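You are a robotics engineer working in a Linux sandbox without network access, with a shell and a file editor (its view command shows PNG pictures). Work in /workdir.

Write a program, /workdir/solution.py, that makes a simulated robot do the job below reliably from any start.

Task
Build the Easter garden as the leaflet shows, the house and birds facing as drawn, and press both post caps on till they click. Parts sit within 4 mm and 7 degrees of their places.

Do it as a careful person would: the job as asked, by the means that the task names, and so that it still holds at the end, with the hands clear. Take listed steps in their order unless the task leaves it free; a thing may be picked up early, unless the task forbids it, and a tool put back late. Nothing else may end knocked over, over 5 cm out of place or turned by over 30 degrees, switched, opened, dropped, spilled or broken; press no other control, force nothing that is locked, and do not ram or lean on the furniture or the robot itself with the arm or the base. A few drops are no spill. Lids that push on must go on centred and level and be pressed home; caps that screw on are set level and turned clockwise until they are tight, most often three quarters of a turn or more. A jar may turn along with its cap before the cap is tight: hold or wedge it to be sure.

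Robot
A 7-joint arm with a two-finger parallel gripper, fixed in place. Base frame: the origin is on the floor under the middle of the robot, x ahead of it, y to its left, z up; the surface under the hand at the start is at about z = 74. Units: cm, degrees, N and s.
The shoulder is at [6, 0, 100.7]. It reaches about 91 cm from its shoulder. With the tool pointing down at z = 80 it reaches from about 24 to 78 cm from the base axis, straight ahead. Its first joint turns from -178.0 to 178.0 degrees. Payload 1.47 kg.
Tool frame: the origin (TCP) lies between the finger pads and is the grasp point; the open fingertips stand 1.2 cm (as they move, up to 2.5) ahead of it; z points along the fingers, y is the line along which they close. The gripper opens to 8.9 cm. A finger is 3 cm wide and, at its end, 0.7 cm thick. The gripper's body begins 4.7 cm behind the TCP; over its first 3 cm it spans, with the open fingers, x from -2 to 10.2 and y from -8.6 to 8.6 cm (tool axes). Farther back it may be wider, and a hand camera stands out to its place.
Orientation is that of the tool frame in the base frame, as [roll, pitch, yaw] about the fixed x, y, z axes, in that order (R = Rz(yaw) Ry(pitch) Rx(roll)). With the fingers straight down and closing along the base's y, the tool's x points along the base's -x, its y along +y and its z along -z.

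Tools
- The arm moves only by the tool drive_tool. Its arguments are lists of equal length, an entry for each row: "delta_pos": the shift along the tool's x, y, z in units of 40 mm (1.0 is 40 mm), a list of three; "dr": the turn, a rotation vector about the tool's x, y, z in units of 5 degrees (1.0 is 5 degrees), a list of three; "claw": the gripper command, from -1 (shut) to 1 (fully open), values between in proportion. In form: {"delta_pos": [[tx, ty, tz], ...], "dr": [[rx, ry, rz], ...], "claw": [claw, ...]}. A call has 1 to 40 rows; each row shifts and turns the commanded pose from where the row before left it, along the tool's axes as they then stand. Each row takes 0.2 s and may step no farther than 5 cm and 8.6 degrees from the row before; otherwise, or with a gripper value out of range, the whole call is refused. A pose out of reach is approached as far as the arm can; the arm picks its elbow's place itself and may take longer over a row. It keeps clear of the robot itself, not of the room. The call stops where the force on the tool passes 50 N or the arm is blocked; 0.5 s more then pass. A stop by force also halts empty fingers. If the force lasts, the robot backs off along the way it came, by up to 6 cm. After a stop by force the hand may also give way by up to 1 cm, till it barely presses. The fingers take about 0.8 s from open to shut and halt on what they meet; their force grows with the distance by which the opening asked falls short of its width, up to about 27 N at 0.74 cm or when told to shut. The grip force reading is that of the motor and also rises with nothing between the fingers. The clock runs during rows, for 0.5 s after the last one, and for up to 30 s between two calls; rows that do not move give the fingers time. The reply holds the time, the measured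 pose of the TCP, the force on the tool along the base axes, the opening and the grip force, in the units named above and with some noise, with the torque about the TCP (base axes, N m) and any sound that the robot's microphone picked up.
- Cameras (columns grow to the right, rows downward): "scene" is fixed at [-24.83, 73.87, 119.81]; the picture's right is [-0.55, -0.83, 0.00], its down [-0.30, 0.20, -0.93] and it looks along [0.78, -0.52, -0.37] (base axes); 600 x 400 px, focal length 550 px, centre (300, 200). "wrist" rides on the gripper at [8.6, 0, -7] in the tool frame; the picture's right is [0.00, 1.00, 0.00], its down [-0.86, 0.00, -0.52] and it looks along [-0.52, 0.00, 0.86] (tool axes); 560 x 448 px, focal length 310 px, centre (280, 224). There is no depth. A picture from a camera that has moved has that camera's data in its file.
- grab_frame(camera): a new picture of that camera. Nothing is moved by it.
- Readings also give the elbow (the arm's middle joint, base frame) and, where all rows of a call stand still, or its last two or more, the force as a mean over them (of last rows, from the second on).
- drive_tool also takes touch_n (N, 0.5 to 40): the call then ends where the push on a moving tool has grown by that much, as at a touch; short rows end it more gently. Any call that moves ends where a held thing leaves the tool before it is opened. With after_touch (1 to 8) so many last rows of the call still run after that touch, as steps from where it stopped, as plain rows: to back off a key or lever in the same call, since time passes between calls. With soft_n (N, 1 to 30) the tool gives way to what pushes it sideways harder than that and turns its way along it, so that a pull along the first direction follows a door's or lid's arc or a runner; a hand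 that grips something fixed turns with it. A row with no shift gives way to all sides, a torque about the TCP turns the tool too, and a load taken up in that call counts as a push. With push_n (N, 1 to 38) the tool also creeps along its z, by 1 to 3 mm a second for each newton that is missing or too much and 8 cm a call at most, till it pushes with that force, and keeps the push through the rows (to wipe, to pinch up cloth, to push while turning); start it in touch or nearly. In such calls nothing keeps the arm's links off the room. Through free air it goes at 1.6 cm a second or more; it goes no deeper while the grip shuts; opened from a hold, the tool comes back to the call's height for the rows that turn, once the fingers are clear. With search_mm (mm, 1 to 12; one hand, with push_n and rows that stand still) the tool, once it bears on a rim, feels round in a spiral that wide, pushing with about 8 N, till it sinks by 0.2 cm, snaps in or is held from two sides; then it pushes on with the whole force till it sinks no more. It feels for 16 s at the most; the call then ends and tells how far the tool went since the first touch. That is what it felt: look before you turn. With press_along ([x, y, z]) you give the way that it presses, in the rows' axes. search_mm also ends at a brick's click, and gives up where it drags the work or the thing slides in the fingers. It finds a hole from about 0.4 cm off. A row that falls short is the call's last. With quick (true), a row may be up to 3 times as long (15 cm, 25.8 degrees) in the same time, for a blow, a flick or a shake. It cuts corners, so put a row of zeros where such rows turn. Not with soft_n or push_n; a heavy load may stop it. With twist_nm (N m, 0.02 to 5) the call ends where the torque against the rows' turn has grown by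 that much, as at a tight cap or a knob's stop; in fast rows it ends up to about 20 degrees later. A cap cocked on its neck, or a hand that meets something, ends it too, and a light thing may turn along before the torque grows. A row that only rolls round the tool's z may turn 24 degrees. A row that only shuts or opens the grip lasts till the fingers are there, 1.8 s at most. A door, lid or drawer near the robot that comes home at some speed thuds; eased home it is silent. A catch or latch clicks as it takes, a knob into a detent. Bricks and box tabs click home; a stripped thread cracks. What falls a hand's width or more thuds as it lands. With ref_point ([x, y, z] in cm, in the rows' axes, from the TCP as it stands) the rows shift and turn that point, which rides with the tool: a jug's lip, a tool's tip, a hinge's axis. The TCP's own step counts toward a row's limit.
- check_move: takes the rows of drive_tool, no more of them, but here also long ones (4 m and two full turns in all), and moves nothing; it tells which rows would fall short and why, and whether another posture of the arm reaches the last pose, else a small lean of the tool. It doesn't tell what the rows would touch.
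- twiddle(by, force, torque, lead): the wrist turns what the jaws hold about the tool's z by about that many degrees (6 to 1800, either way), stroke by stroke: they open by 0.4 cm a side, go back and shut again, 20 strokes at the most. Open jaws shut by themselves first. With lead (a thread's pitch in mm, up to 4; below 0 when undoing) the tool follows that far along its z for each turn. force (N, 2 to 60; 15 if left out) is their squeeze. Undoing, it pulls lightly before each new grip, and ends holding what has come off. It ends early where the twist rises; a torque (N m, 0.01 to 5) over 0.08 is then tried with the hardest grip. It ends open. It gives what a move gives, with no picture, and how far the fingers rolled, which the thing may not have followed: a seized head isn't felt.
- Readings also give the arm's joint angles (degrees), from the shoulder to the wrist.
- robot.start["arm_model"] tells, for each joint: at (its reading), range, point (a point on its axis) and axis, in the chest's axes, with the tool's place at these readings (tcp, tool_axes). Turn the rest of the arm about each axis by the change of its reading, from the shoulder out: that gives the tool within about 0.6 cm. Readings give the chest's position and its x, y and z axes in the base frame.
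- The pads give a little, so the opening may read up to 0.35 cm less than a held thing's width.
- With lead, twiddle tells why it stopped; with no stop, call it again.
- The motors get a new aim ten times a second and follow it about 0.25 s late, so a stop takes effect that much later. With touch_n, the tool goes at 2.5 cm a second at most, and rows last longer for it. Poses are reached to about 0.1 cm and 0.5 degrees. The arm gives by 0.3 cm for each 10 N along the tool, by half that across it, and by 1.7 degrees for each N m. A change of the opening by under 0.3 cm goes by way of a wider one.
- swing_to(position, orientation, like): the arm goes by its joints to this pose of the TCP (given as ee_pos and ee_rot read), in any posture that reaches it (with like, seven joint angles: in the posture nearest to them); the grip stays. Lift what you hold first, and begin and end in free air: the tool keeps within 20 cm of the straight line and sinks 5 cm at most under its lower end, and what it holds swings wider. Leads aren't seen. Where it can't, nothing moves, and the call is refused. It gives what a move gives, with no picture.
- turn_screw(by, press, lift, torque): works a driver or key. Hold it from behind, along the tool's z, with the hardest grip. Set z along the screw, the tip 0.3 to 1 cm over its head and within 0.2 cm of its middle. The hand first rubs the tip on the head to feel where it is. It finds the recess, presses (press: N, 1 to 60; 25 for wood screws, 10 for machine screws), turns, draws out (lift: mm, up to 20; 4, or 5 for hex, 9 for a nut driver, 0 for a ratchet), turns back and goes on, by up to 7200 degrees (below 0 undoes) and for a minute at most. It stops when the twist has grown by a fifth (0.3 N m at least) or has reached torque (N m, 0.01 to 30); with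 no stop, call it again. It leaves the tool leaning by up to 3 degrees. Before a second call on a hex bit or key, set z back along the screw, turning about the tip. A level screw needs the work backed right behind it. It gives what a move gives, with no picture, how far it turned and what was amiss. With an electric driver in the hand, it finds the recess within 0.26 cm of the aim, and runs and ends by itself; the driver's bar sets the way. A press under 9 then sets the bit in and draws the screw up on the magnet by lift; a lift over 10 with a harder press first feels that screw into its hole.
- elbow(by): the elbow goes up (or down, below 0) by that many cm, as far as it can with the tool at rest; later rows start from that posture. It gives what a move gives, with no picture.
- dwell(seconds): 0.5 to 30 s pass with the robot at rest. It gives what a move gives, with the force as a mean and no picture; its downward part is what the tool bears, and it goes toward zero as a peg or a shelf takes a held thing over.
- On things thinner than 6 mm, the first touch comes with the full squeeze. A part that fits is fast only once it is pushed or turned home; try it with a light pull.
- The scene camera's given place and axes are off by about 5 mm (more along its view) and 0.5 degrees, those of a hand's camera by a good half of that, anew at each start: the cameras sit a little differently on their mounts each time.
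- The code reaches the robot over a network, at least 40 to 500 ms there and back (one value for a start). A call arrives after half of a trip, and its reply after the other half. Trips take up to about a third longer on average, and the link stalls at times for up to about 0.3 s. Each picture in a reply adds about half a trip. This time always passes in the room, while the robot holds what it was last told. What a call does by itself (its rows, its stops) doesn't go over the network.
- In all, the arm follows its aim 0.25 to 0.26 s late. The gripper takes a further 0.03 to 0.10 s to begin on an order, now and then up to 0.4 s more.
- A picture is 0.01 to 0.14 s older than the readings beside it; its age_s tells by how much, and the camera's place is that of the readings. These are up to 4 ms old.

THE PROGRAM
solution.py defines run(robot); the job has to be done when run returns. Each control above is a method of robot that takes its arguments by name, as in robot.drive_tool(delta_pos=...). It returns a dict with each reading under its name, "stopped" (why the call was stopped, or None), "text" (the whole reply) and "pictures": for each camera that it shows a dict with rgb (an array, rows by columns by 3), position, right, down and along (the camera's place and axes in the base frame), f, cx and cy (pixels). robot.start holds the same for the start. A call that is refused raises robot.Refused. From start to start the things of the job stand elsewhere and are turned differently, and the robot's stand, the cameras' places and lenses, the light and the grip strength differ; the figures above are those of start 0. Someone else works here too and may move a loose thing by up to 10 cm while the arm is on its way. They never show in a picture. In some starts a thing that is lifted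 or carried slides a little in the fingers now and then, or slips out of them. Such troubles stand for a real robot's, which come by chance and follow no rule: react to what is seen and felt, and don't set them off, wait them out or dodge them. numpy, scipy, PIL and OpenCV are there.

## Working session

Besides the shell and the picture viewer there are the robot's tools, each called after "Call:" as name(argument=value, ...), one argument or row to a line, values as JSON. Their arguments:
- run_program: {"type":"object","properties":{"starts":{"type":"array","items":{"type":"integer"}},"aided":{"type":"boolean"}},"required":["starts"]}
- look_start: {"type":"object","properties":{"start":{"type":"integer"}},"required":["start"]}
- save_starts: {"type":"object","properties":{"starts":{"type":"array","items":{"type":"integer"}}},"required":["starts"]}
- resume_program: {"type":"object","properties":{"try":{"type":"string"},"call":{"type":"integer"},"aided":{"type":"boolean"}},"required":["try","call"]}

Start 0 reads:
time: 0.0
ee_pos: [31.76, 25.24, 100.63]
ee_rot: [180.0, 0.0, 180.0]
force: [0.4, 0.0, 0.8]
torque: [-0.01, 0.0, 0.0]
finger_gap: 8.86
grasp_force: 0.1
joint angles: [46.4, -22.5, -1.7, 132.6, -0.7, 69.9, -135.0]
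elbow: [1.84, -4.62, 129.48]
chest position: [-0.0, 0.01, 100.71]
chest axes: [[1.0, 0.0, 0.0], [0.0, 1.0, 0.0], [0.0, 0.0, 1.0]]
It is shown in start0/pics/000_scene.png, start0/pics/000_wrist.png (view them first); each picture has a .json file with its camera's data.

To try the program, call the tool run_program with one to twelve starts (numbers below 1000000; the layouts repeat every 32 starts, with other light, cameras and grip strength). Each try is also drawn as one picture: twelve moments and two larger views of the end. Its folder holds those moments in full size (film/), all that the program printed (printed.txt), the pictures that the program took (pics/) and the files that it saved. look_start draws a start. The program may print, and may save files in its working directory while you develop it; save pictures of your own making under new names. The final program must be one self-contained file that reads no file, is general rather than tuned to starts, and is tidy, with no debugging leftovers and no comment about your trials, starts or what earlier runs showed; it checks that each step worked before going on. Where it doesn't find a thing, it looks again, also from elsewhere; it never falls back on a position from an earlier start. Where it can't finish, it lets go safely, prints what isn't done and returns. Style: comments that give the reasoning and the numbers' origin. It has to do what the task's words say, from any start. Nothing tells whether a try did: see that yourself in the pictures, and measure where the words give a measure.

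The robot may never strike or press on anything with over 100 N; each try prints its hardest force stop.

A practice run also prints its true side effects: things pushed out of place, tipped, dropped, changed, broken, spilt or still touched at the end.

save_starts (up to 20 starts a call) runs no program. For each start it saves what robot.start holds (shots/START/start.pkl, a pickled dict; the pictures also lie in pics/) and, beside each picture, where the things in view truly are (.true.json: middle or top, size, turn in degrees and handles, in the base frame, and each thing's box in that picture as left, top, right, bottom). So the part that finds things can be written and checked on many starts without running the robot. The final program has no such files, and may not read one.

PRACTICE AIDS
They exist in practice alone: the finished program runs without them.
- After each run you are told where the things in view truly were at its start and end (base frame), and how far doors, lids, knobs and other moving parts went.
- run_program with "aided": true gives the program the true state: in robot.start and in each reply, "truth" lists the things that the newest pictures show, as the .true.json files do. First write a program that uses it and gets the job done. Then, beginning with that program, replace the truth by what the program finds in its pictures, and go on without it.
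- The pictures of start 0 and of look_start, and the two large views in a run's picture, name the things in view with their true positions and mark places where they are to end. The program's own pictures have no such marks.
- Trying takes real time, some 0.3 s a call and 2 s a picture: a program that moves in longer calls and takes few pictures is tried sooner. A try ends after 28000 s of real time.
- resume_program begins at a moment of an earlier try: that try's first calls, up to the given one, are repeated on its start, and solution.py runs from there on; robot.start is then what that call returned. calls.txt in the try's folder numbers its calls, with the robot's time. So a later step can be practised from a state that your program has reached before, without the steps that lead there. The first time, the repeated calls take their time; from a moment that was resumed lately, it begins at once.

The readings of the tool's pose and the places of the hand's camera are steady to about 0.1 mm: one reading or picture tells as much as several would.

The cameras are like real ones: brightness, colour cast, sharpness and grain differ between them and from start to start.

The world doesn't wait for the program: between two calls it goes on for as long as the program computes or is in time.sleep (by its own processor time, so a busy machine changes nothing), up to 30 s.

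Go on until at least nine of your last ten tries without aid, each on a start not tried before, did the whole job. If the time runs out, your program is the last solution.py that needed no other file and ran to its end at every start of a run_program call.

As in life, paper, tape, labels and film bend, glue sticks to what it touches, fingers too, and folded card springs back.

```bash
cd /workdir; ls -laR . | head -50; cat start0/pics/*.json; nproc; free -g; python3 -V; pip list 2>/dev/null
```

```text
.:
total 16
drwxr-xr-x  4 agent agent 4096 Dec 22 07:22 .
drwxr-xr-x 22 root  root  4096 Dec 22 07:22 ..
drwxr-xr-x  2 agent agent 4096 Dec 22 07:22 pics
drwxr-xr-x  3 agent agent 4096 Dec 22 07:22 start0

./pics:
total 8
drwxr-xr-x 2 agent agent 4096 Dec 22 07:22 .
drwxr-xr-x 4 agent agent 4096 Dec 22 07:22 ..

./start0:
total 12
drwxr-xr-x 3 agent agent 4096 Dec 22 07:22 .
drwxr-xr-x 4 agent agent 4096 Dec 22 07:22 ..
drwxr-xr-x 2 agent agent 4096 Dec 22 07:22 pics

./start0/pics:
total 716
drwxr-xr-x 2 agent agent   4096 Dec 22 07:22 .
drwxr-xr-x 3 agent agent   4096 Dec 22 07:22 ..
-rw-r--r-- 1 agent agent    196 Jan  1  1970 000_scene.json
-rw-r--r-- 1 agent agent 328885 Jan  1  1970 000_scene.png
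-rw-r--r-- 1 agent agent    192 Jan  1  1970 000_wrist.json
-rw-r--r-- 1 agent agent 382717 Jan  1  1970 000_wrist.png
{"position": [-24.83, 73.87, 119.81], "right": [-0.5534, -0.8329, 0.0], "down": [-0.3041, 0.202, -0.931], "along": [0.7755, -0.5152, -0.3651], "f": 549.5, "cx": 300.0, "cy": 200.0, "age_s": 0.054}{"position": [23.13, 25.26, 107.6], "right": [-0.0018, 1.0, 0.0005], "down": [0.8559, 0.0012, 0.5172], "along": [0.5172, 0.0014, -0.8559], "f": 310.3, "cx": 280.0, "cy": 224.0, "age_s": 0.039}2
               total        used        free      shared  buff/cache   available
Mem:               3           0           3           0           0           3
Swap:              0           0           0
Python 3.13.15
```

View /workdir/start0/pics/000_scene.png

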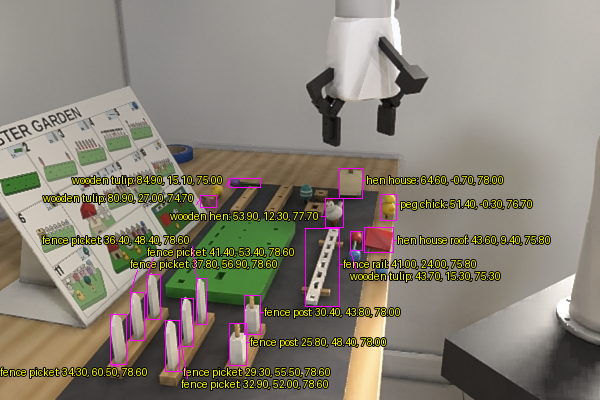

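View /workdir/start0/pics/000_wrist.png

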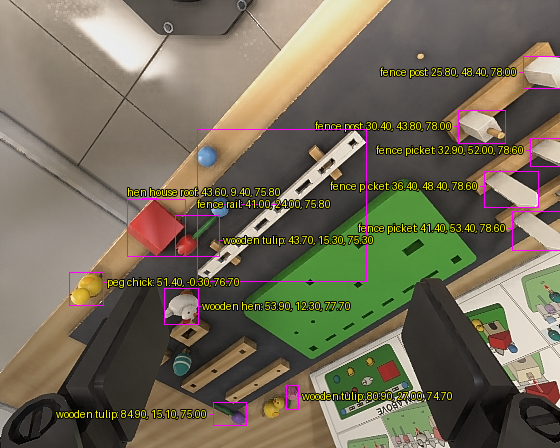

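Call:
save_starts(
  starts=[0,1,2,3,4,5,6,7,8,9,10,11,12,13,14,15],
)

```text
shots/0: start.pkl, pics/000_scene.true.json, pics/000_wrist.true.json
shots/1: start.pkl, pics/000_scene.true.json, pics/000_wrist.true.json
shots/2: start.pkl, pics/000_scene.true.json, pics/000_wrist.true.json
shots/3: start.pkl, pics/000_scene.true.json, pics/000_wrist.true.json
shots/4: start.pkl, pics/000_scene.true.json, pics/000_wrist.true.json
shots/5: start.pkl, pics/000_scene.true.json, pics/000_wrist.true.json
shots/6: start.pkl, pics/000_scene.true.json, pics/000_wrist.true.json
shots/7: start.pkl, pics/000_scene.true.json, pics/000_wrist.true.json
shots/8: start.pkl, pics/000_scene.true.json, pics/000_wrist.true.json
shots/9: start.pkl, pics/000_scene.true.json, pics/000_wrist.true.json
shots/10: start.pkl, pics/000_scene.true.json, pics/000_wrist.true.json
shots/11: start.pkl, pics/000_scene.true.json, pics/000_wrist.true.json
shots/12: start.pkl, pics/000_scene.true.json, pics/000_wrist.true.json
shots/13: start.pkl, pics/000_scene.true.json, pics/000_wrist.true.json
shots/14: start.pkl, pics/000_scene.true.json, pics/000_wrist.true.json
shots/15: start.pkl, pics/000_scene.true.json, pics/000_wrist.true.json
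```

```bash
cd /workdir; ls -R shots | head -30; python3 -c "
import numpy, scipy, cv2, PIL; print(numpy.__version__, scipy.__version__, cv2.__version__, PIL.__version__)"; which gcc g++ cc
```

```text
shots:
0
1
10
11
12
13
14
15
2
3
4
5
6
7
8
9

shots/0:
pics
start.pkl

shots/0/pics:
000_scene.json
000_scene.png
000_scene.true.json
000_wrist.json
000_wrist.png
000_wrist.true.json

2.3.5 1.16.1 4.12.0 12.3.0which: no gcc in (/usr/local/sbin:/usr/local/bin:/usr/sbin:/usr/bin:/sbin:/bin)
which: no g++ in (/usr/local/sbin:/usr/local/bin:/usr/sbin:/usr/bin:/sbin:/bin)
which: no cc in (/usr/local/sbin:/usr/local/bin:/usr/sbin:/usr/bin:/sbin:/bin)
```

```bash
cd /workdir; cat shots/0/pics/000_scene.true.json; echo; cat shots/0/pics/000_wrist.true.json; echo; python3 -c "
import pickle
s=pickle.load(open('shots/0/start.pkl','rb'))
for k,v in s.items():
    if k=='pictures':
        for c,p in v.items(): print(c,{a:(b if a!='rgb' else b.shape) for a,b in p.items()})
    else: print(k,v)
"
```

```text
{"time_s": 0.0, "things": [{"name": "fence picket", "centre": [34.3, 60.5, 78.6], "size": [1.8, 0.5, 7.8], "yaw": -45.0, "tilt": 0, "foot_top_z": [74.7, 82.5], "box": [110, 314, 126, 364]}, {"name": "fence picket", "centre": [37.8, 56.9, 78.6], "size": [1.8, 0.5, 7.8], "yaw": -45.0, "tilt": 0, "foot_top_z": [74.7, 82.5], "box": [130, 292, 144, 340]}, {"name": "fence picket", "centre": [41.4, 53.4, 78.6], "size": [1.8, 0.5, 7.8], "yaw": -45.0, "tilt": 0, "foot_top_z": [74.7, 82.5], "box": [147, 274, 160, 319]}, {"name": "fence picket", "centre": [29.3, 55.5, 78.6], "size": [1.8, 0.5, 7.8], "yaw": -45.0, "tilt": 0, "foot_top_z": [74.7, 82.5], "box": [165, 320, 179, 371]}, {"name": "fence picket", "centre": [32.9, 52.0, 78.6], "size": [1.8, 0.5, 7.8], "yaw": -45.0, "tilt": 0, "foot_top_z":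 [74.7, 82.5], "box": [181, 298, 193, 346]}, {"name": "fence picket", "centre": [36.4, 48.4, 78.6], "size": [1.8, 0.5, 7.8], "yaw": -45.0, "tilt": 0, "foot_top_z": [74.7, 82.5], "box": [196, 278, 206, 324]}, {"name": "fence post", "centre": [25.8, 48.4, 78.0], "size": [1.6, 1.6, 6.5], "yaw": -45.0, "tilt": 0, "foot_top_z": [74.8, 81.3], "box": [229, 323, 246, 365]}, {"name": "fence post", "centre": [30.4, 43.8, 78.0], "size": [1.6, 1.6, 6.5], "yaw": -45.0, "tilt": 0, "foot_top_z": [74.8, 81.3], "box": [244, 295, 260, 334]}, {"name": "fence rail", "centre": [41.0, 24.0, 75.8], "size": [26.0, 1.7, 0.8], "yaw": -45.0, "tilt": 0, "foot_top_z": [75.4, 76.2], "box": [305, 228, 339, 306]}, {"name": "hen house", "centre": [64.6, -0.7, 78.0], "size": [4.8, 4.0, 6.8], "yaw": 48.0, "tilt": 0, "foot_top_z": [74.6, 81.4], "box": [339, 168, 362, 198]}, {"name": "hen house roof", "centre": [43.6, 9.4, 75.8], "size": [6.2, 4.8, 2.8], "yaw": -44.0, "tilt": 9, "foot_top_z": [74.0, 77.5], "box": [364, 227, 393, 252]}, {"name": "wooden tulip", "centre": [43.7, 15.3, 75.3], "size": [2.1, 2.1, 7.2], "yaw": 45.0, "tilt": 83, "foot_top_z": [73.7, 77.0], "box": [350, 231, 362, 250]}, {"name": "wooden tulip", "centre": [80.9, 27.0, 74.7], "size": [2.1, 2.1, 7.2], "yaw": -96.0, "tilt": 83, "foot_top_z": [73.2, 76.2], "box": [200, 195, 216, 207]}, {"name": "wooden tulip", "centre": [84.9, 15.1, 75.0], "size": [2.1, 2.1, 7.2], "yaw": 133.0, "tilt": 89, "foot_top_z": [73.7, 76.3], "box": [229, 178, 260, 187]}, {"name": "wooden hen", "centre": [53.9, 12.3, 77.7], "size": [4.9, 2.4, 6.2], "yaw": 99.0, "tilt": 0, "foot_top_z": [74.6, 80.8], "box": [325, 198, 343, 227]}, {"name": "peg chick", "centre": [51.4, -0.3, 76.7], "size": [2.8, 3.2, 5.4], "yaw": -5.0, "tilt": 0, "foot_top_z": [74.0, 79.4], "box":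 [381, 194, 396, 220]}]}
{"time_s": 0.0, "things": [{"name": "fence picket", "centre": [34.3, 60.5, 78.6], "size": [1.8, 0.5, 7.8], "yaw": -45.0, "tilt": 0, "foot_top_z": [74.7, 82.5]}, {"name": "fence picket", "centre": [37.8, 56.9, 78.6], "size": [1.8, 0.5, 7.8], "yaw": -45.0, "tilt": 0, "foot_top_z": [74.7, 82.5]}, {"name": "fence picket", "centre": [41.4, 53.4, 78.6], "size": [1.8, 0.5, 7.8], "yaw": -45.0, "tilt": 0, "foot_top_z": [74.7, 82.5], "box": [512, 211, 560, 250]}, {"name": "fence picket", "centre": [29.3, 55.5, 78.6], "size": [1.8, 0.5, 7.8], "yaw": -45.0, "tilt": 0, "foot_top_z": [74.7, 82.5]}, {"name": "fence picket", "centre": [32.9, 52.0, 78.6], "size": [1.8, 0.5, 7.8], "yaw": -45.0, "tilt": 0, "foot_top_z": [74.7, 82.5], "box": [530, 138, 560, 166]}, {"name": "fence picket", "centre": [36.4, 48.4, 78.6], "size": [1.8, 0.5, 7.8], "yaw": -45.0, "tilt": 0, "foot_top_z": [74.7, 82.5], "box": [484, 171, 538, 207]}, {"name": "fence post", "centre": [25.8, 48.4, 78.0], "size": [1.6, 1.6, 6.5], "yaw": -45.0, "tilt": 0, "foot_top_z": [74.8, 81.3], "box": [523, 56, 560, 88]}, {"name": "fence post", "centre": [30.4, 43.8, 78.0], "size": [1.6, 1.6, 6.5], "yaw": -45.0, "tilt": 0, "foot_top_z": [74.8, 81.3], "box": [458, 110, 505, 143]}, {"name": "fence rail", "centre": [41.0, 24.0, 75.8], "size": [26.0, 1.7, 0.8], "yaw": -45.0, "tilt": 0, "foot_top_z": [75.4, 76.2], "box": [197, 129, 366, 281]}, {"name": "hen house", "centre": [64.6, -0.7, 78.0], "size": [4.8, 4.0, 6.8], "yaw": 48.0, "tilt": 0, "foot_top_z": [74.6, 81.4]}, {"name": "hen house roof", "centre": [43.6, 9.4, 75.8], "size": [6.2, 4.8, 2.8], "yaw": -44.0, "tilt": 9, "foot_top_z": [74.0, 77.5], "box": [127, 199, 185, 256]}, {"name": "wooden tulip", "centre": [43.7, 15.3, 75.3], "size": [2.1, 2.1, 7.2], "yaw":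 45.0, "tilt": 83, "foot_top_z": [73.7, 77.0], "box": [175, 215, 219, 256]}, {"name": "wooden tulip", "centre": [80.9, 27.0, 74.7], "size": [2.1, 2.1, 7.2], "yaw": -96.0, "tilt": 83, "foot_top_z": [73.2, 76.2], "box": [286, 385, 298, 409]}, {"name": "wooden tulip", "centre": [84.9, 15.1, 75.0], "size": [2.1, 2.1, 7.2], "yaw": 133.0, "tilt": 89, "foot_top_z": [73.7, 76.3], "box": [213, 402, 246, 425]}, {"name": "wooden hen", "centre": [53.9, 12.3, 77.7], "size": [4.9, 2.4, 6.2], "yaw": 99.0, "tilt": 0, "foot_top_z": [74.6, 80.8], "box": [164, 288, 198, 324]}, {"name": "peg chick", "centre": [51.4, -0.3, 76.7], "size": [2.8, 3.2, 5.4], "yaw": -5.0, "tilt": 0, "foot_top_z": [74.0, 79.4], "box": [69, 272, 103, 305]}]}
stopped None
text time: 0.0
ee_pos: [31.76, 25.24, 100.63]
ee_rot: [180.0, 0.0, 180.0]
force: [0.4, 0.0, 0.8]
torque: [-0.01, 0.0, 0.0]
finger_gap: 8.86
grasp_force: 0.1
joint angles: [46.4, -22.5, -1.7, 132.6, -0.7, 69.9, -135.0]
elbow: [1.84, -4.62, 129.48]
chest position: [-0.0, 0.01, 100.71]
chest axes: [[1.0, 0.0, 0.0], [0.0, 1.0, 0.0], [0.0, 0.0, 1.0]]
time 0.0
ee_pos [31.76, 25.24, 100.63]
ee_rot [180.0, 0.0, 180.0]
force [0.4, 0.0, 0.8]
torque [-0.01, 0.0, 0.0]
finger_gap 8.86
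grasp_force 0.1
joint angles [46.4, -22.5, -1.7, 132.6, -0.7, 69.9, -135.0]
elbow [1.84, -4.62, 129.48]
chest position [-0.0, 0.01, 100.71]
chest axes [[1.0, 0.0, 0.0], [0.0, 1.0, 0.0], [0.0, 0.0, 1.0]]
scene {'position': array([-24.83,  73.87, 119.81]), 'right': array([-0.5534, -0.8329,  0.    ]), 'down': array([-0.3041,  0.202 , -0.931 ]), 'along': array([ 0.7755, -0.5152, -0.3651]), 'f': 549.5, 'cx': 300.0, 'cy': 200.0, 'age_s': 0.054, 'rgb': (400, 600, 3)}
wrist {'position': array([ 23.13,  25.26, 107.6 ]), 'right': array([-1.8e-03,  1.0e+00,  5.0e-04]), 'down': array([0.8559, 0.0012, 0.5172]), 'along': array([ 0.5172,  0.0014, -0.8559]), 'f': 310.3, 'cx': 280.0, 'cy': 224.0, 'age_s': 0.039, 'rgb': (448, 560, 3)}
arm_model {'at': [46.37, -22.51, -1.71, 132.58, -0.7, 69.93, -134.97], 'range': [[-175.0, 175.0], [-116.0, 118.0], [-175.0, 175.0], [-3.0, 181.0], [-175.0, 175.0], [-95.0, 178.0], [-175.0, 175.0]], 'point': [[6.0, 0.0, 0.0], [6.0, 0.0, 0.0], [-1.74, -8.12, 27.07], [1.72, -4.72, 29.08], [26.4, 19.85, 24.6], [26.4, 19.85, 24.6], [31.77, 25.23, 14.9]], 'axis': [[0.0, 0.0, 1.0], [-0.7238, 0.69, 0.0], [-0.2642, -0.2771, 0.9238], [-0.7045, 0.7097, 0.0114], [0.6638, 0.6645, -0.3433], [-0.7075, 0.7068, 0.0], [-0.0001, -0.0001, -1.0]], 'slides': [False, False, False, False, False, False, False], 'tcp': [31.77, 25.23, -0.08], 'tool_axes': [[-1.0, 0.0001, 0.0001], [0.0001, 1.0, -0.0001], [-0.0001, -0.0001, -1.0]]}
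```

```bash
cd /workdir; mkdir -p v; python3 -c "
import cv2,numpy as np
ims=[cv2.imread(f'shots/{i}/pics/000_scene.png') for i in range(12)]
print([i.shape for i in ims])
cv2.imwrite('v/a.png',np.vstack([np.hstack(ims[i:i+3]) for i in range(0,12,3)]))
ims=[cv2.imread(f'shots/{i}/pics/000_wrist.png') for i in range(12)]
cv2.imwrite('v/b.png',np.vstack([np.hstack(ims[i:i+3]) for i in range(0,12,3)]))
"
```

```text
[(400, 600, 3), (400, 600, 3), (400, 600, 3), (400, 600, 3), (400, 600, 3), (400, 600, 3), (400, 600, 3), (400, 600, 3), (400, 600, 3), (400, 600, 3), (400, 600, 3), (400, 600, 3)]
```

View /workdir/v/a.png

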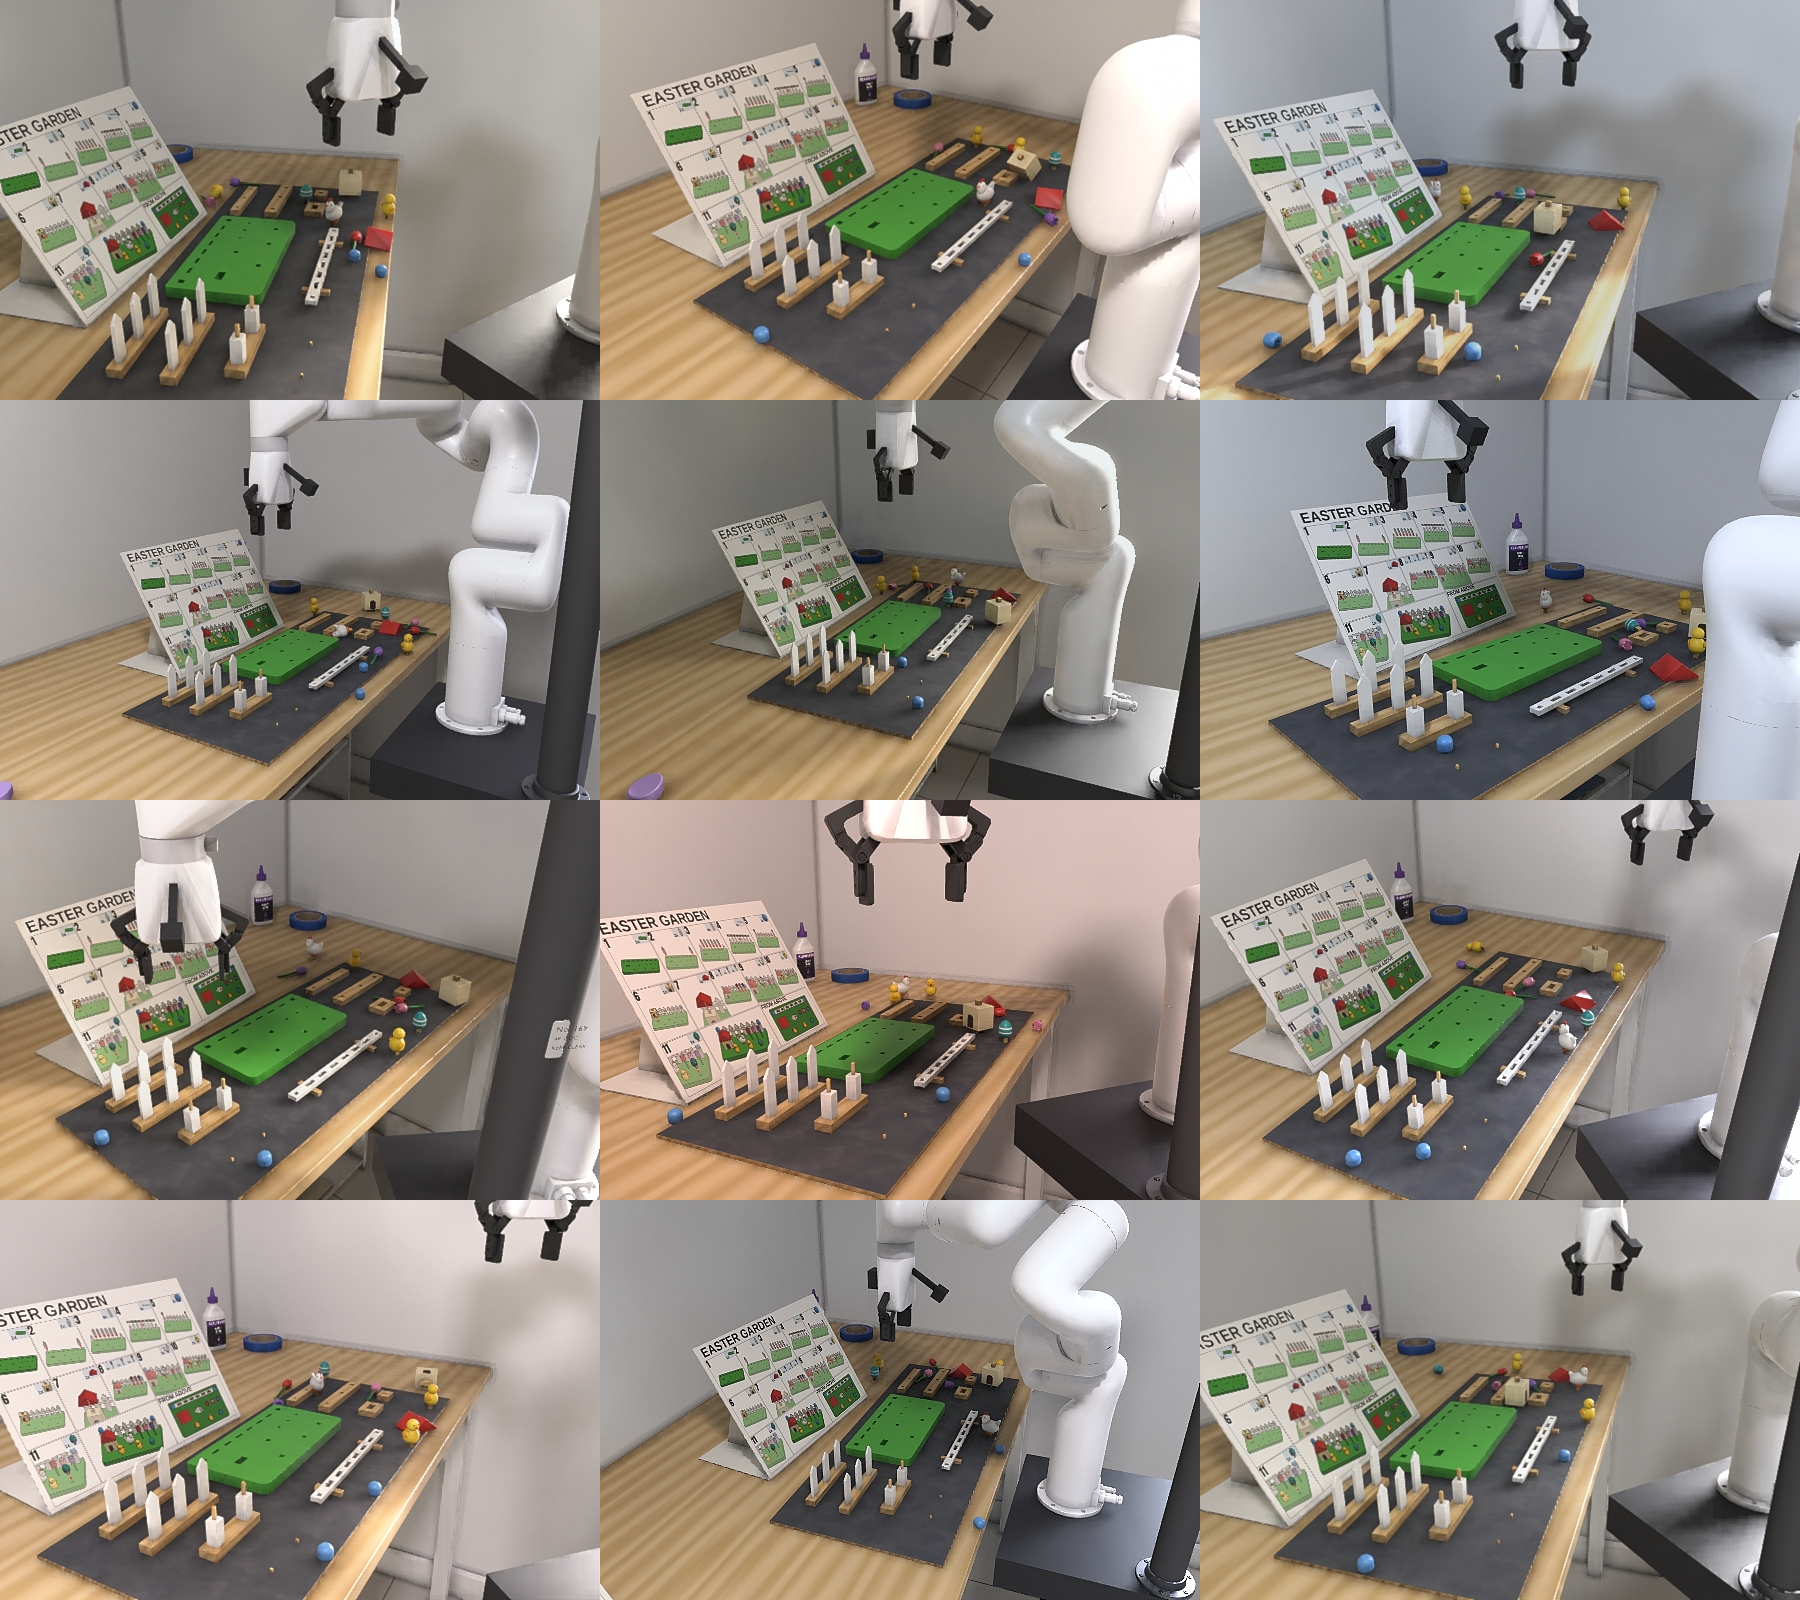

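View /workdir/v/b.png

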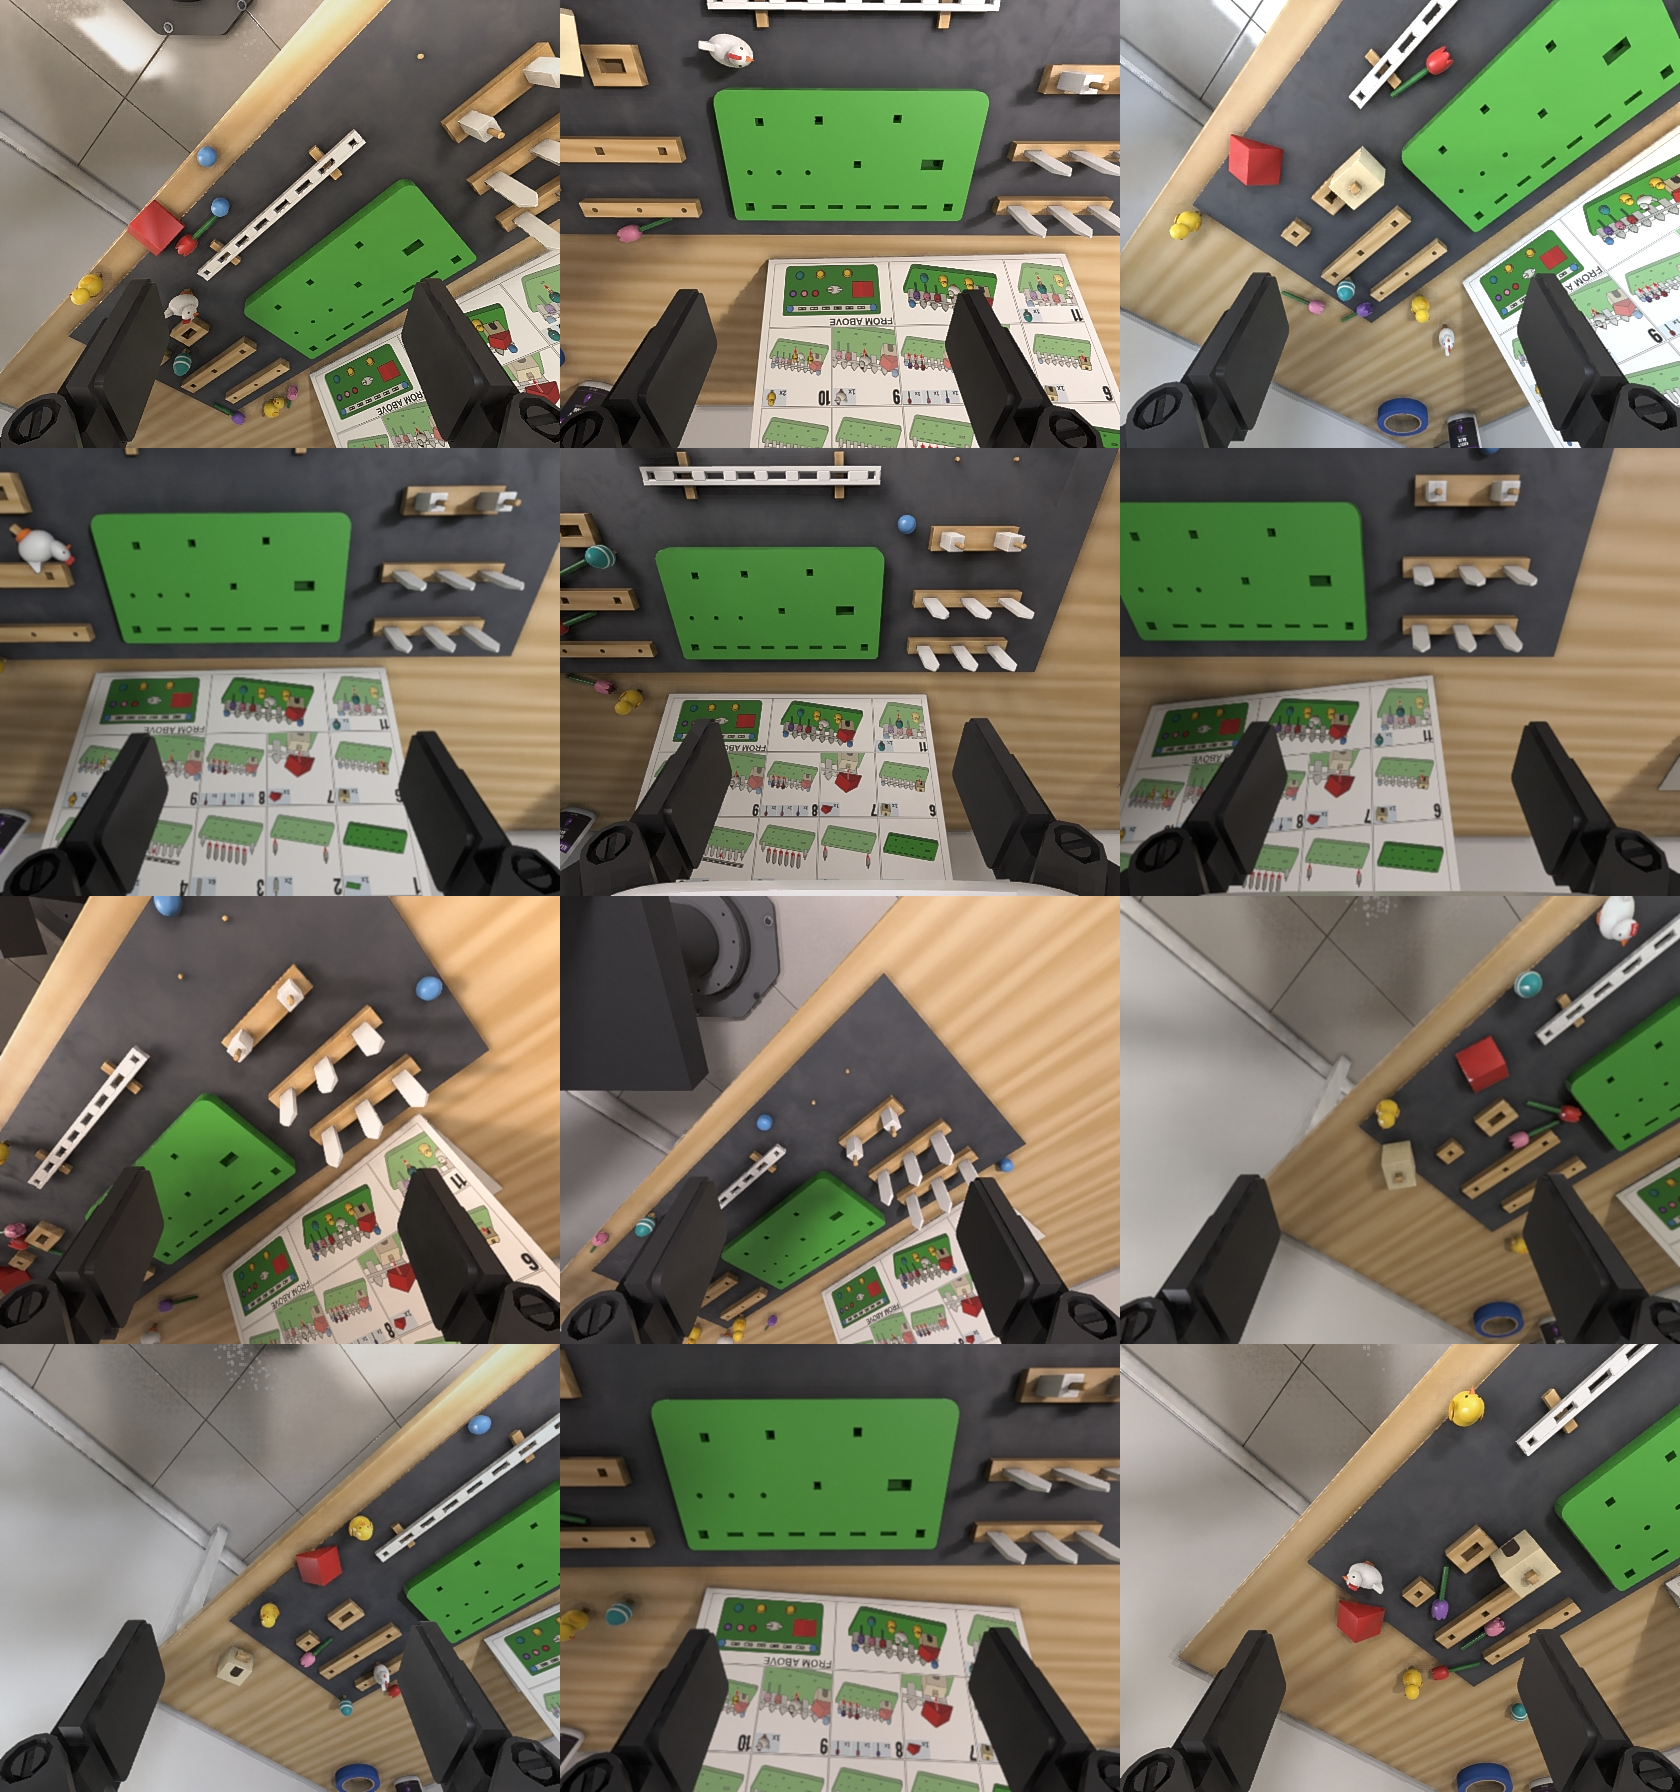

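Call:
save_starts(
  starts=[16,17,18,19,20,21],
)

```text
shots/16: start.pkl, pics/000_scene.true.json, pics/000_wrist.true.json
shots/17: start.pkl, pics/000_scene.true.json, pics/000_wrist.true.json
shots/18: start.pkl, pics/000_scene.true.json, pics/000_wrist.true.json
shots/19: start.pkl, pics/000_scene.true.json, pics/000_wrist.true.json
shots/20: start.pkl, pics/000_scene.true.json, pics/000_wrist.true.json
shots/21: start.pkl, pics/000_scene.true.json, pics/000_wrist.true.json
```

```bash
cd /workdir; python3 -c "
import json,pickle
for i in range(16):
    s=pickle.load(open(f'shots/{i}/start.pkl','rb'))
    print('==',i,s['ee_pos'],s['ee_rot'],s['chest position'],s['pictures']['wrist']['f'], s['pictures']['scene']['f'])
    t=json.load(open(f'shots/{i}/pics/000_scene.true.json'))['things']
    for x in t:
        if 'picket' in x['name'] or 'post' == x['name'][-4:]: continue
        print('  ',x['name'],x['centre'],x['size'],x['yaw'],x['tilt'],x['foot_top_z'],{k:v for k,v in x.items() if k not in ('name','centre','size','yaw','tilt','foot_top_z','box')})
"
```

```text
== 0 [31.76, 25.24, 100.63] [180.0, 0.0, 180.0] [-0.0, 0.01, 100.71] 310.3 549.5
   fence rail [41.0, 24.0, 75.8] [26.0, 1.7, 0.8] -45.0 0 [75.4, 76.2] {}
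   hen house [64.6, -0.7, 78.0] [4.8, 4.0, 6.8] 48.0 0 [74.6, 81.4] {}
   hen house roof [43.6, 9.4, 75.8] [6.2, 4.8, 2.8] -44.0 9 [74.0, 77.5] {}
   wooden tulip [43.7, 15.3, 75.3] [2.1, 2.1, 7.2] 45.0 83 [73.7, 77.0] {}
   wooden tulip [80.9, 27.0, 74.7] [2.1, 2.1, 7.2] -96.0 83 [73.2, 76.2] {}
   wooden tulip [84.9, 15.1, 75.0] [2.1, 2.1, 7.2] 133.0 89 [73.7, 76.3] {}
   wooden hen [53.9, 12.3, 77.7] [4.9, 2.4, 6.2] 99.0 0 [74.6, 80.8] {}
   peg chick [51.4, -0.3, 76.7] [2.8, 3.2, 5.4] -5.0 0 [74.0, 79.4] {}
== 1 [47.89, -18.59, 102.93] [180.0, 0.0, 180.0] [0.01, -0.01, 100.68] 310.3 549.5
   fence rail [36.0, -17.0, 75.8] [26.0, 1.7, 0.8] -90.0 0 [75.4, 76.2] {}
   hen house [39.2, -44.1, 77.6] [4.8, 4.0, 6.8] -14.0 36 [73.7, 81.6] {}
   hen house roof [30.7, -37.2, 76.0] [6.2, 4.8, 2.8] -72.0 0 [74.6, 77.4] {}
   wooden tulip [49.3, -55.0, 75.3] [2.1, 2.1, 7.2] -91.0 83 [73.7, 77.0] {}
   wooden tulip [60.2, -43.1, 75.3] [2.1, 2.1, 7.2] 19.0 83 [73.7, 77.0] {}
   wooden tulip [29.7, -31.4, 75.0] [2.1, 2.1, 7.2] -121.0 89 [73.7, 76.3] {}
   wooden hen [40.2, -28.0, 77.7] [4.9, 2.4, 6.2] 76.0 0 [74.6, 80.8] {}
   peg chick [43.7, -52.1, 77.3] [2.8, 3.2, 5.4] -60.0 0 [74.6, 80.0] {}
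== 2 [41.78, 23.47, 104.67] [-180.0, 0.0, -180.0] [-0.01, 0.01, 100.69] 310.3 549.5
   fence rail [30.4, 27.6, 75.8] [26.0, 1.7, 0.8] -45.0 0 [75.4, 76.2] {}
   hen house [47.6, 18.5, 78.0] [4.8, 4.0, 6.8] 132.0 0 [74.6, 81.4] {}
   hen house roof [46.6, 5.4, 76.0] [6.2, 4.8, 2.8] -108.0 0 [74.6, 77.4] {}
   wooden tulip [37.1, 25.3, 75.3] [2.1, 2.1, 7.2] -147.0 83 [73.7, 77.0] {}
   wooden tulip [70.8, 7.3, 74.7] [2.1, 2.1, 7.2] 156.0 83 [73.1, 76.4] {}
   wooden tulip [73.5, 15.8, 75.1] [2.1, 2.1, 7.2] -138.0 77 [73.1, 77.1] {}
   wooden hen [77.3, 31.3, 77.1] [4.9, 2.4, 6.2] -178.0 0 [74.0, 80.2] {}
   peg chick [70.2, 26.8, 76.7] [2.8, 3.2, 5.4] 144.0 0 [74.0, 79.4] {}
== 3 [49.74, -0.58, 106.34] [180.0, 0.0, 180.0] [0.0, 0.01, 100.7] 310.3 549.5
   fence rail [36.0, -7.0, 75.8] [26.0, 1.7, 0.8] -90.0 0 [75.4, 76.2] {}
   hen house [50.4, -54.4, 77.4] [4.8, 4.0, 6.8] -138.0 0 [74.0, 80.8] {}
   hen house roof [37.0, -37.9, 76.0] [6.2, 4.8, 2.8] 90.0 0 [74.6, 77.4] {}
   wooden tulip [28.8, -40.1, 75.1] [2.1, 2.1, 7.2] 124.0 78 [73.2, 77.1] {}
   wooden tulip [34.1, -44.7, 75.0] [2.1, 2.1, 7.2] -6.0 89 [73.7, 76.3] {}
   wooden tulip [32.3, -16.6, 75.3] [2.1, 2.1, 7.2] 11.0 83 [73.7, 77.0] {}
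   wooden hen [46.9, -27.7, 75.9] [4.9, 2.4, 6.2] 131.0 90 [73.7, 78.0] {}
   peg chick [61.9, -39.8, 77.3] [2.8, 3.2, 5.4] 142.0 0 [74.6, 80.0] {}
== 4 [45.55, -8.34, 108.53] [-180.0, 0.0, -179.9] [0.0, 0.0, 100.7] 310.3 549.5
   fence rail [36.0, -17.0, 75.8] [26.0, 1.7, 0.8] -90.0 0 [75.4, 76.2] {}
   hen house [29.3, -30.9, 78.0] [4.8, 4.0, 6.8] -37.0 0 [74.6, 81.4] {}
   hen house roof [32.6, -49.4, 76.0] [6.2, 4.8, 2.8] -146.0 0 [74.6, 77.4] {}
   wooden tulip [53.2, -45.8, 75.3] [2.1, 2.1, 7.2] 21.0 83 [73.7, 77.0] {}
   wooden tulip [63.7, -48.4, 74.7] [2.1, 2.1, 7.2] 167.0 83 [73.1, 76.4] {}
   wooden tulip [46.5, -44.0, 75.3] [2.1, 2.1, 7.2] 22.0 83 [73.7, 77.0] {}
   wooden hen [48.4, -56.6, 77.1] [4.9, 2.4, 6.2] -2.0 0 [74.0, 80.2] {}
   peg chick [66.0, -41.5, 76.7] [2.8, 3.2, 5.4] 42.0 0 [74.0, 79.4] {}
== 5 [50.66, 1.19, 104.25] [-179.9, 0.0, 180.0] [-0.0, 0.01, 100.68] 310.3 549.5
   fence rail [36.0, -17.0, 75.8] [26.0, 1.7, 0.8] -90.0 0 [75.4, 76.2] {}
   hen house [33.9, -48.7, 78.0] [4.8, 4.0, 6.8] -157.0 0 [74.6, 81.4] {}
   hen house roof [30.0, -30.9, 76.0] [6.2, 4.8, 2.8] -122.0 0 [74.6, 77.4] {}
   wooden tulip [63.0, -56.1, 74.7] [2.1, 2.1, 7.2] 105.0 83 [73.1, 76.4] {}
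   wooden tulip [43.7, -36.0, 75.3] [2.1, 2.1, 7.2] -124.0 83 [73.7, 77.0] {}
   wooden tulip [44.9, -48.6, 75.3] [2.1, 2.1, 7.2] 161.0 83 [73.4, 77.2] {}
   wooden hen [67.5, -42.4, 77.1] [4.9, 2.4, 6.2] 116.0 0 [74.0, 80.2] {}
   peg chick [45.1, -62.8, 76.7] [2.8, 3.2, 5.4] 56.0 0 [74.0, 79.4] {}
== 6 [22.25, 47.69, 99.87] [180.0, 0.0, -180.0] [0.0, -0.01, 100.68] 310.3 549.5
   fence rail [33.9, 24.0, 75.8] [26.0, 1.7, 0.8] -45.0 0 [75.4, 76.2] {}
   hen house [55.4, -4.5, 78.0] [4.8, 4.0, 6.8] 28.0 0 [74.6, 81.4] {}
   hen house roof [65.6, 0.8, 76.0] [6.2, 4.8, 2.8] 90.0 0 [74.6, 77.4] {}
   wooden tulip [57.1, 9.3, 75.3] [2.1, 2.1, 7.2] -42.0 83 [73.7, 77.0] {}
   wooden tulip [53.5, 5.3, 75.3] [2.1, 2.1, 7.2] -162.0 83 [73.7, 77.0] {}
   wooden tulip [73.9, 28.7, 74.7] [2.1, 2.1, 7.2] 13.0 83 [73.1, 76.4] {}
   wooden hen [83.6, 22.2, 77.1] [4.9, 2.4, 6.2] 83.0 0 [74.0, 80.2] {}
   peg chick [37.3, 12.7, 77.3] [2.8, 3.2, 5.4] 24.0 0 [74.6, 80.0] {}
== 7 [6.27, 41.75, 105.62] [180.0, 0.0, -180.0] [-0.01, -0.01, 100.7] 310.3 549.5
   fence rail [33.9, 24.0, 75.8] [26.0, 1.7, 0.8] -45.0 0 [75.4, 76.2] {}
   hen house [47.9, 10.8, 78.0] [4.8, 4.0, 6.8] -168.0 0 [74.6, 81.4] {}
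   hen house roof [63.0, -0.6, 76.0] [6.2, 4.8, 2.8] -109.0 0 [74.6, 77.4] {}
   wooden tulip [56.5, 3.6, 75.3] [2.1, 2.1, 7.2] -19.0 83 [73.7, 77.0] {}
   wooden tulip [48.1, -3.9, 74.7] [2.1, 2.1, 7.2] 81.0 83 [73.1, 76.4] {}
   wooden tulip [77.3, 25.4, 74.7] [2.1, 2.1, 7.2] -115.0 83 [73.1, 76.4] {}
   wooden hen [81.4, 14.6, 77.1] [4.9, 2.4, 6.2] -97.0 0 [74.0, 80.2] {}
   peg chick [78.1, 8.0, 76.7] [2.8, 3.2, 5.4] -114.0 0 [74.0, 79.4] {}
== 8 [43.75, -5.72, 106.77] [-180.0, 0.0, 180.0] [0.01, 0.01, 100.69] 310.3 547.8
   fence rail [37.5, 20.5, 75.8] [26.0, 1.7, 0.8] -45.0 0 [75.4, 76.2] {}
   hen house [64.5, -5.9, 78.0] [4.8, 4.0, 6.8] 11.0 0 [74.6, 81.4] {}
   hen house roof [50.4, 5.0, 76.0] [6.2, 4.8, 2.8] 31.0 0 [74.6, 77.4] {}
   wooden tulip [56.7, 15.4, 75.3] [2.1, 2.1, 7.2] 168.0 83 [73.7, 77.0] {}
   wooden tulip [60.6, 14.0, 75.3] [2.1, 2.1, 7.2] 28.0 83 [73.7, 77.0] {}
   wooden tulip [75.0, 21.5, 75.0] [2.1, 2.1, 7.2] 125.0 89 [73.8, 76.1] {}
   wooden hen [34.3, 15.2, 77.7] [4.9, 2.4, 6.2] 9.0 0 [74.6, 80.8] {}
   peg chick [56.2, -7.6, 77.3] [2.8, 3.2, 5.4] 72.0 0 [74.6, 80.0] {}
== 9 [40.03, 4.08, 108.54] [180.0, 0.0, 180.0] [0.01, -0.02, 100.7] 310.3 540.5
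   fence rail [44.5, 27.6, 75.8] [26.0, 1.7, 0.8] -45.0 0 [75.4, 76.2] {}
   hen house [76.7, -4.3, 76.0] [4.8, 4.0, 6.8] -122.0 90 [74.0, 78.0] {}
   hen house roof [55.5, 9.8, 76.0] [6.2, 4.8, 2.8] 106.0 0 [74.6, 77.4] {}
   wooden tulip [82.8, 28.4, 74.7] [2.1, 2.1, 7.2] 52.0 83 [73.1, 76.4] {}
   wooden tulip [73.4, 10.7, 75.3] [2.1, 2.1, 7.2] 48.0 83 [73.7, 77.0] {}
   wooden tulip [74.9, 32.0, 75.3] [2.1, 2.1, 7.2] -96.0 81 [73.5, 77.0] {}
   wooden hen [77.0, 22.3, 77.7] [4.9, 2.4, 6.2] -171.0 0 [74.6, 80.8] {}
   peg chick [48.3, 14.7, 77.3] [2.8, 3.2, 5.4] -80.0 0 [74.6, 80.0] {}
== 10 [45.49, -8.63, 101.39] [180.0, 0.0, -179.9] [-0.01, 0.01, 100.69] 310.3 549.5
   fence rail [31.0, -12.0, 75.8] [26.0, 1.7, 0.8] -90.0 0 [75.4, 76.2] {}
   hen house [30.5, -44.0, 78.0] [4.8, 4.0, 6.8] 169.0 0 [74.6, 81.4] {}
   hen house roof [40.5, -48.3, 76.0] [6.2, 4.8, 2.8] -180.0 0 [74.6, 77.4] {}
   wooden tulip [48.9, -51.1, 75.0] [2.1, 2.1, 7.2] 36.0 89 [73.7, 76.3] {}
   wooden tulip [49.7, -41.1, 75.3] [2.1, 2.1, 7.2] -19.0 83 [73.7, 77.0] {}
   wooden tulip [38.7, -38.7, 75.3] [2.1, 2.1, 7.2] 100.0 83 [73.7, 77.0] {}
   wooden hen [25.6, -16.7, 77.7] [4.9, 2.4, 6.2] 0.0 0 [74.6, 80.8] {}
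   peg chick [30.0, -50.2, 77.3] [2.8, 3.2, 5.4] 20.0 0 [74.6, 80.0] {}
== 11 [46.2, 2.97, 100.7] [-180.0, 0.0, -180.0] [-0.01, 0.01, 100.71] 310.3 537.6
   fence rail [33.9, 24.0, 75.8] [26.0, 1.7, 0.8] -45.0 0 [75.4, 76.2] {}
   hen house [54.7, 16.6, 78.0] [4.8, 4.0, 6.8] -46.0 0 [74.6, 81.4] {}
   hen house roof [65.4, -2.6, 75.8] [6.2, 4.8, 2.8] -101.0 6 [74.0, 77.6] {}
   wooden tulip [75.1, 11.6, 75.0] [2.1, 2.1, 7.2] 17.0 89 [73.4, 76.5] {}
   wooden tulip [68.1, 14.2, 75.3] [2.1, 2.1, 7.2] -127.0 83 [73.7, 77.0] {}
   wooden tulip [60.4, 8.4, 75.3] [2.1, 2.1, 7.2] 87.0 83 [73.7, 77.0] {}
   wooden hen [56.6, -1.1, 77.7] [4.9, 2.4, 6.2] -119.0 0 [74.6, 80.8] {}
   peg chick [39.4, 8.8, 77.3] [2.8, 3.2, 5.4] -91.0 0 [74.6, 80.0] {}
== 12 [44.06, 3.22, 103.9] [180.0, 0.0, 180.0] [-0.01, 0.01, 100.69] 310.3 533.0
   fence rail [41.0, 24.0, 75.8] [26.0, 1.7, 0.8] -45.0 0 [75.4, 76.2] {}
   hen house [61.1, 17.8, 78.0] [4.8, 4.0, 6.8] -124.0 0 [74.6, 81.4] {}
   hen house roof [38.0, 15.9, 75.9] [6.2, 4.8, 2.8] -138.0 9 [74.0, 77.8] {}
   wooden tulip [65.0, 22.4, 75.3] [2.1, 2.1, 7.2] 87.0 83 [73.7, 77.0] {}
   wooden tulip [66.8, -1.9, 75.3] [2.1, 2.1, 7.2] -129.0 81 [73.5, 77.0] {}
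   wooden tulip [45.0, 11.5, 75.3] [2.1, 2.1, 7.2] 43.0 83 [73.7, 77.0] {}
   wooden hen [81.4, 11.5, 77.7] [4.9, 2.4, 6.2] 150.0 0 [74.6, 80.8] {}
   peg chick [76.9, 6.1, 77.3] [2.8, 3.2, 5.4] 40.0 0 [74.6, 80.0] {}
== 13 [39.31, 31.94, 109.76] [-180.0, 0.0, -180.0] [0.02, 0.02, 100.69] 310.3 549.5
   fence rail [41.0, 24.0, 75.8] [26.0, 1.7, 0.8] -45.0 0 [75.4, 76.2] {}
   hen house [70.3, 9.4, 77.4] [4.8, 4.0, 6.8] -77.0 78 [74.4, 80.3] {}
   hen house roof [50.0, 7.8, 76.0] [6.2, 4.8, 2.8] 147.0 0 [74.6, 77.4] {}
   wooden tulip [64.5, 24.9, 75.3] [2.1, 2.1, 7.2] 147.0 83 [73.4, 77.2] {}
   wooden tulip [69.9, 23.1, 75.9] [2.1, 2.1, 7.2] -119.0 96 [74.3, 77.5] {}
   wooden hen [68.6, 1.9, 77.7] [4.9, 2.4, 6.2] 90.0 0 [74.6, 80.8] {}
   peg chick [62.7, -2.0, 77.3] [2.8, 3.2, 5.4] -95.0 0 [74.6, 80.0] {}
   peg chick [63.0, 16.4, 75.9] [2.8, 3.2, 5.4] 151.0 76 [73.4, 78.4] {}
== 14 [39.63, 23.89, 105.09] [180.0, 0.0, -180.0] [-0.01, 0.03, 100.72] 310.3 549.5
   fence rail [31.0, -7.0, 75.8] [26.0, 1.7, 0.8] -90.0 0 [75.4, 76.2] {}
   hen house [42.6, -28.9, 77.6] [4.8, 4.0, 6.8] -90.0 55 [74.0, 81.1] {}
   hen house roof [28.7, -24.7, 76.0] [6.2, 4.8, 2.8] -7.0 0 [74.6, 77.4] {}
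   wooden tulip [49.6, -39.7, 75.3] [2.1, 2.1, 7.2] 42.0 83 [73.7, 77.0] {}
   wooden tulip [23.7, -37.8, 75.0] [2.1, 2.1, 7.2] -150.0 89 [73.7, 76.3] {}
   wooden tulip [29.3, -45.8, 75.1] [2.1, 2.1, 7.2] -119.0 77 [73.1, 77.1] {}
   wooden hen [63.3, -38.6, 77.1] [4.9, 2.4, 6.2] -52.0 0 [74.0, 80.2] {}
   peg chick [22.1, -8.8, 76.7] [2.8, 3.2, 5.4] 103.0 0 [74.0, 79.4] {}
== 15 [48.17, -18.65, 105.01] [-180.0, 0.0, -179.9] [0.01, 0.01, 100.71] 310.3 549.5
   fence rail [36.0, -7.0, 75.8] [26.0, 1.7, 0.8] -90.0 0 [75.4, 76.2] {}
   hen house [70.0, -34.4, 77.4] [4.8, 4.0, 6.8] -156.0 0 [74.0, 80.8] {}
   hen house roof [35.3, -43.4, 76.0] [6.2, 4.8, 2.8] -94.0 0 [74.6, 77.4] {}
   wooden tulip [33.8, -22.6, 75.3] [2.1, 2.1, 7.2] 46.0 83 [73.7, 77.0] {}
   wooden tulip [49.0, -45.6, 75.2] [2.1, 2.1, 7.2] 113.0 79 [73.3, 77.1] {}
   wooden tulip [40.6, -20.9, 75.3] [2.1, 2.1, 7.2] -92.0 83 [73.7, 77.0] {}
   wooden hen [53.3, -37.6, 77.7] [4.9, 2.4, 6.2] -123.0 0 [74.6, 80.8] {}
   peg chick [29.7, -36.8, 77.3] [2.8, 3.2, 5.4] 161.0 0 [74.6, 80.0] {}
```

Call:
save_starts(
  starts=[22,23],
)

```text
shots/22: start.pkl, pics/000_scene.true.json, pics/000_wrist.true.json
shots/23: start.pkl, pics/000_scene.true.json, pics/000_wrist.true.json
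```

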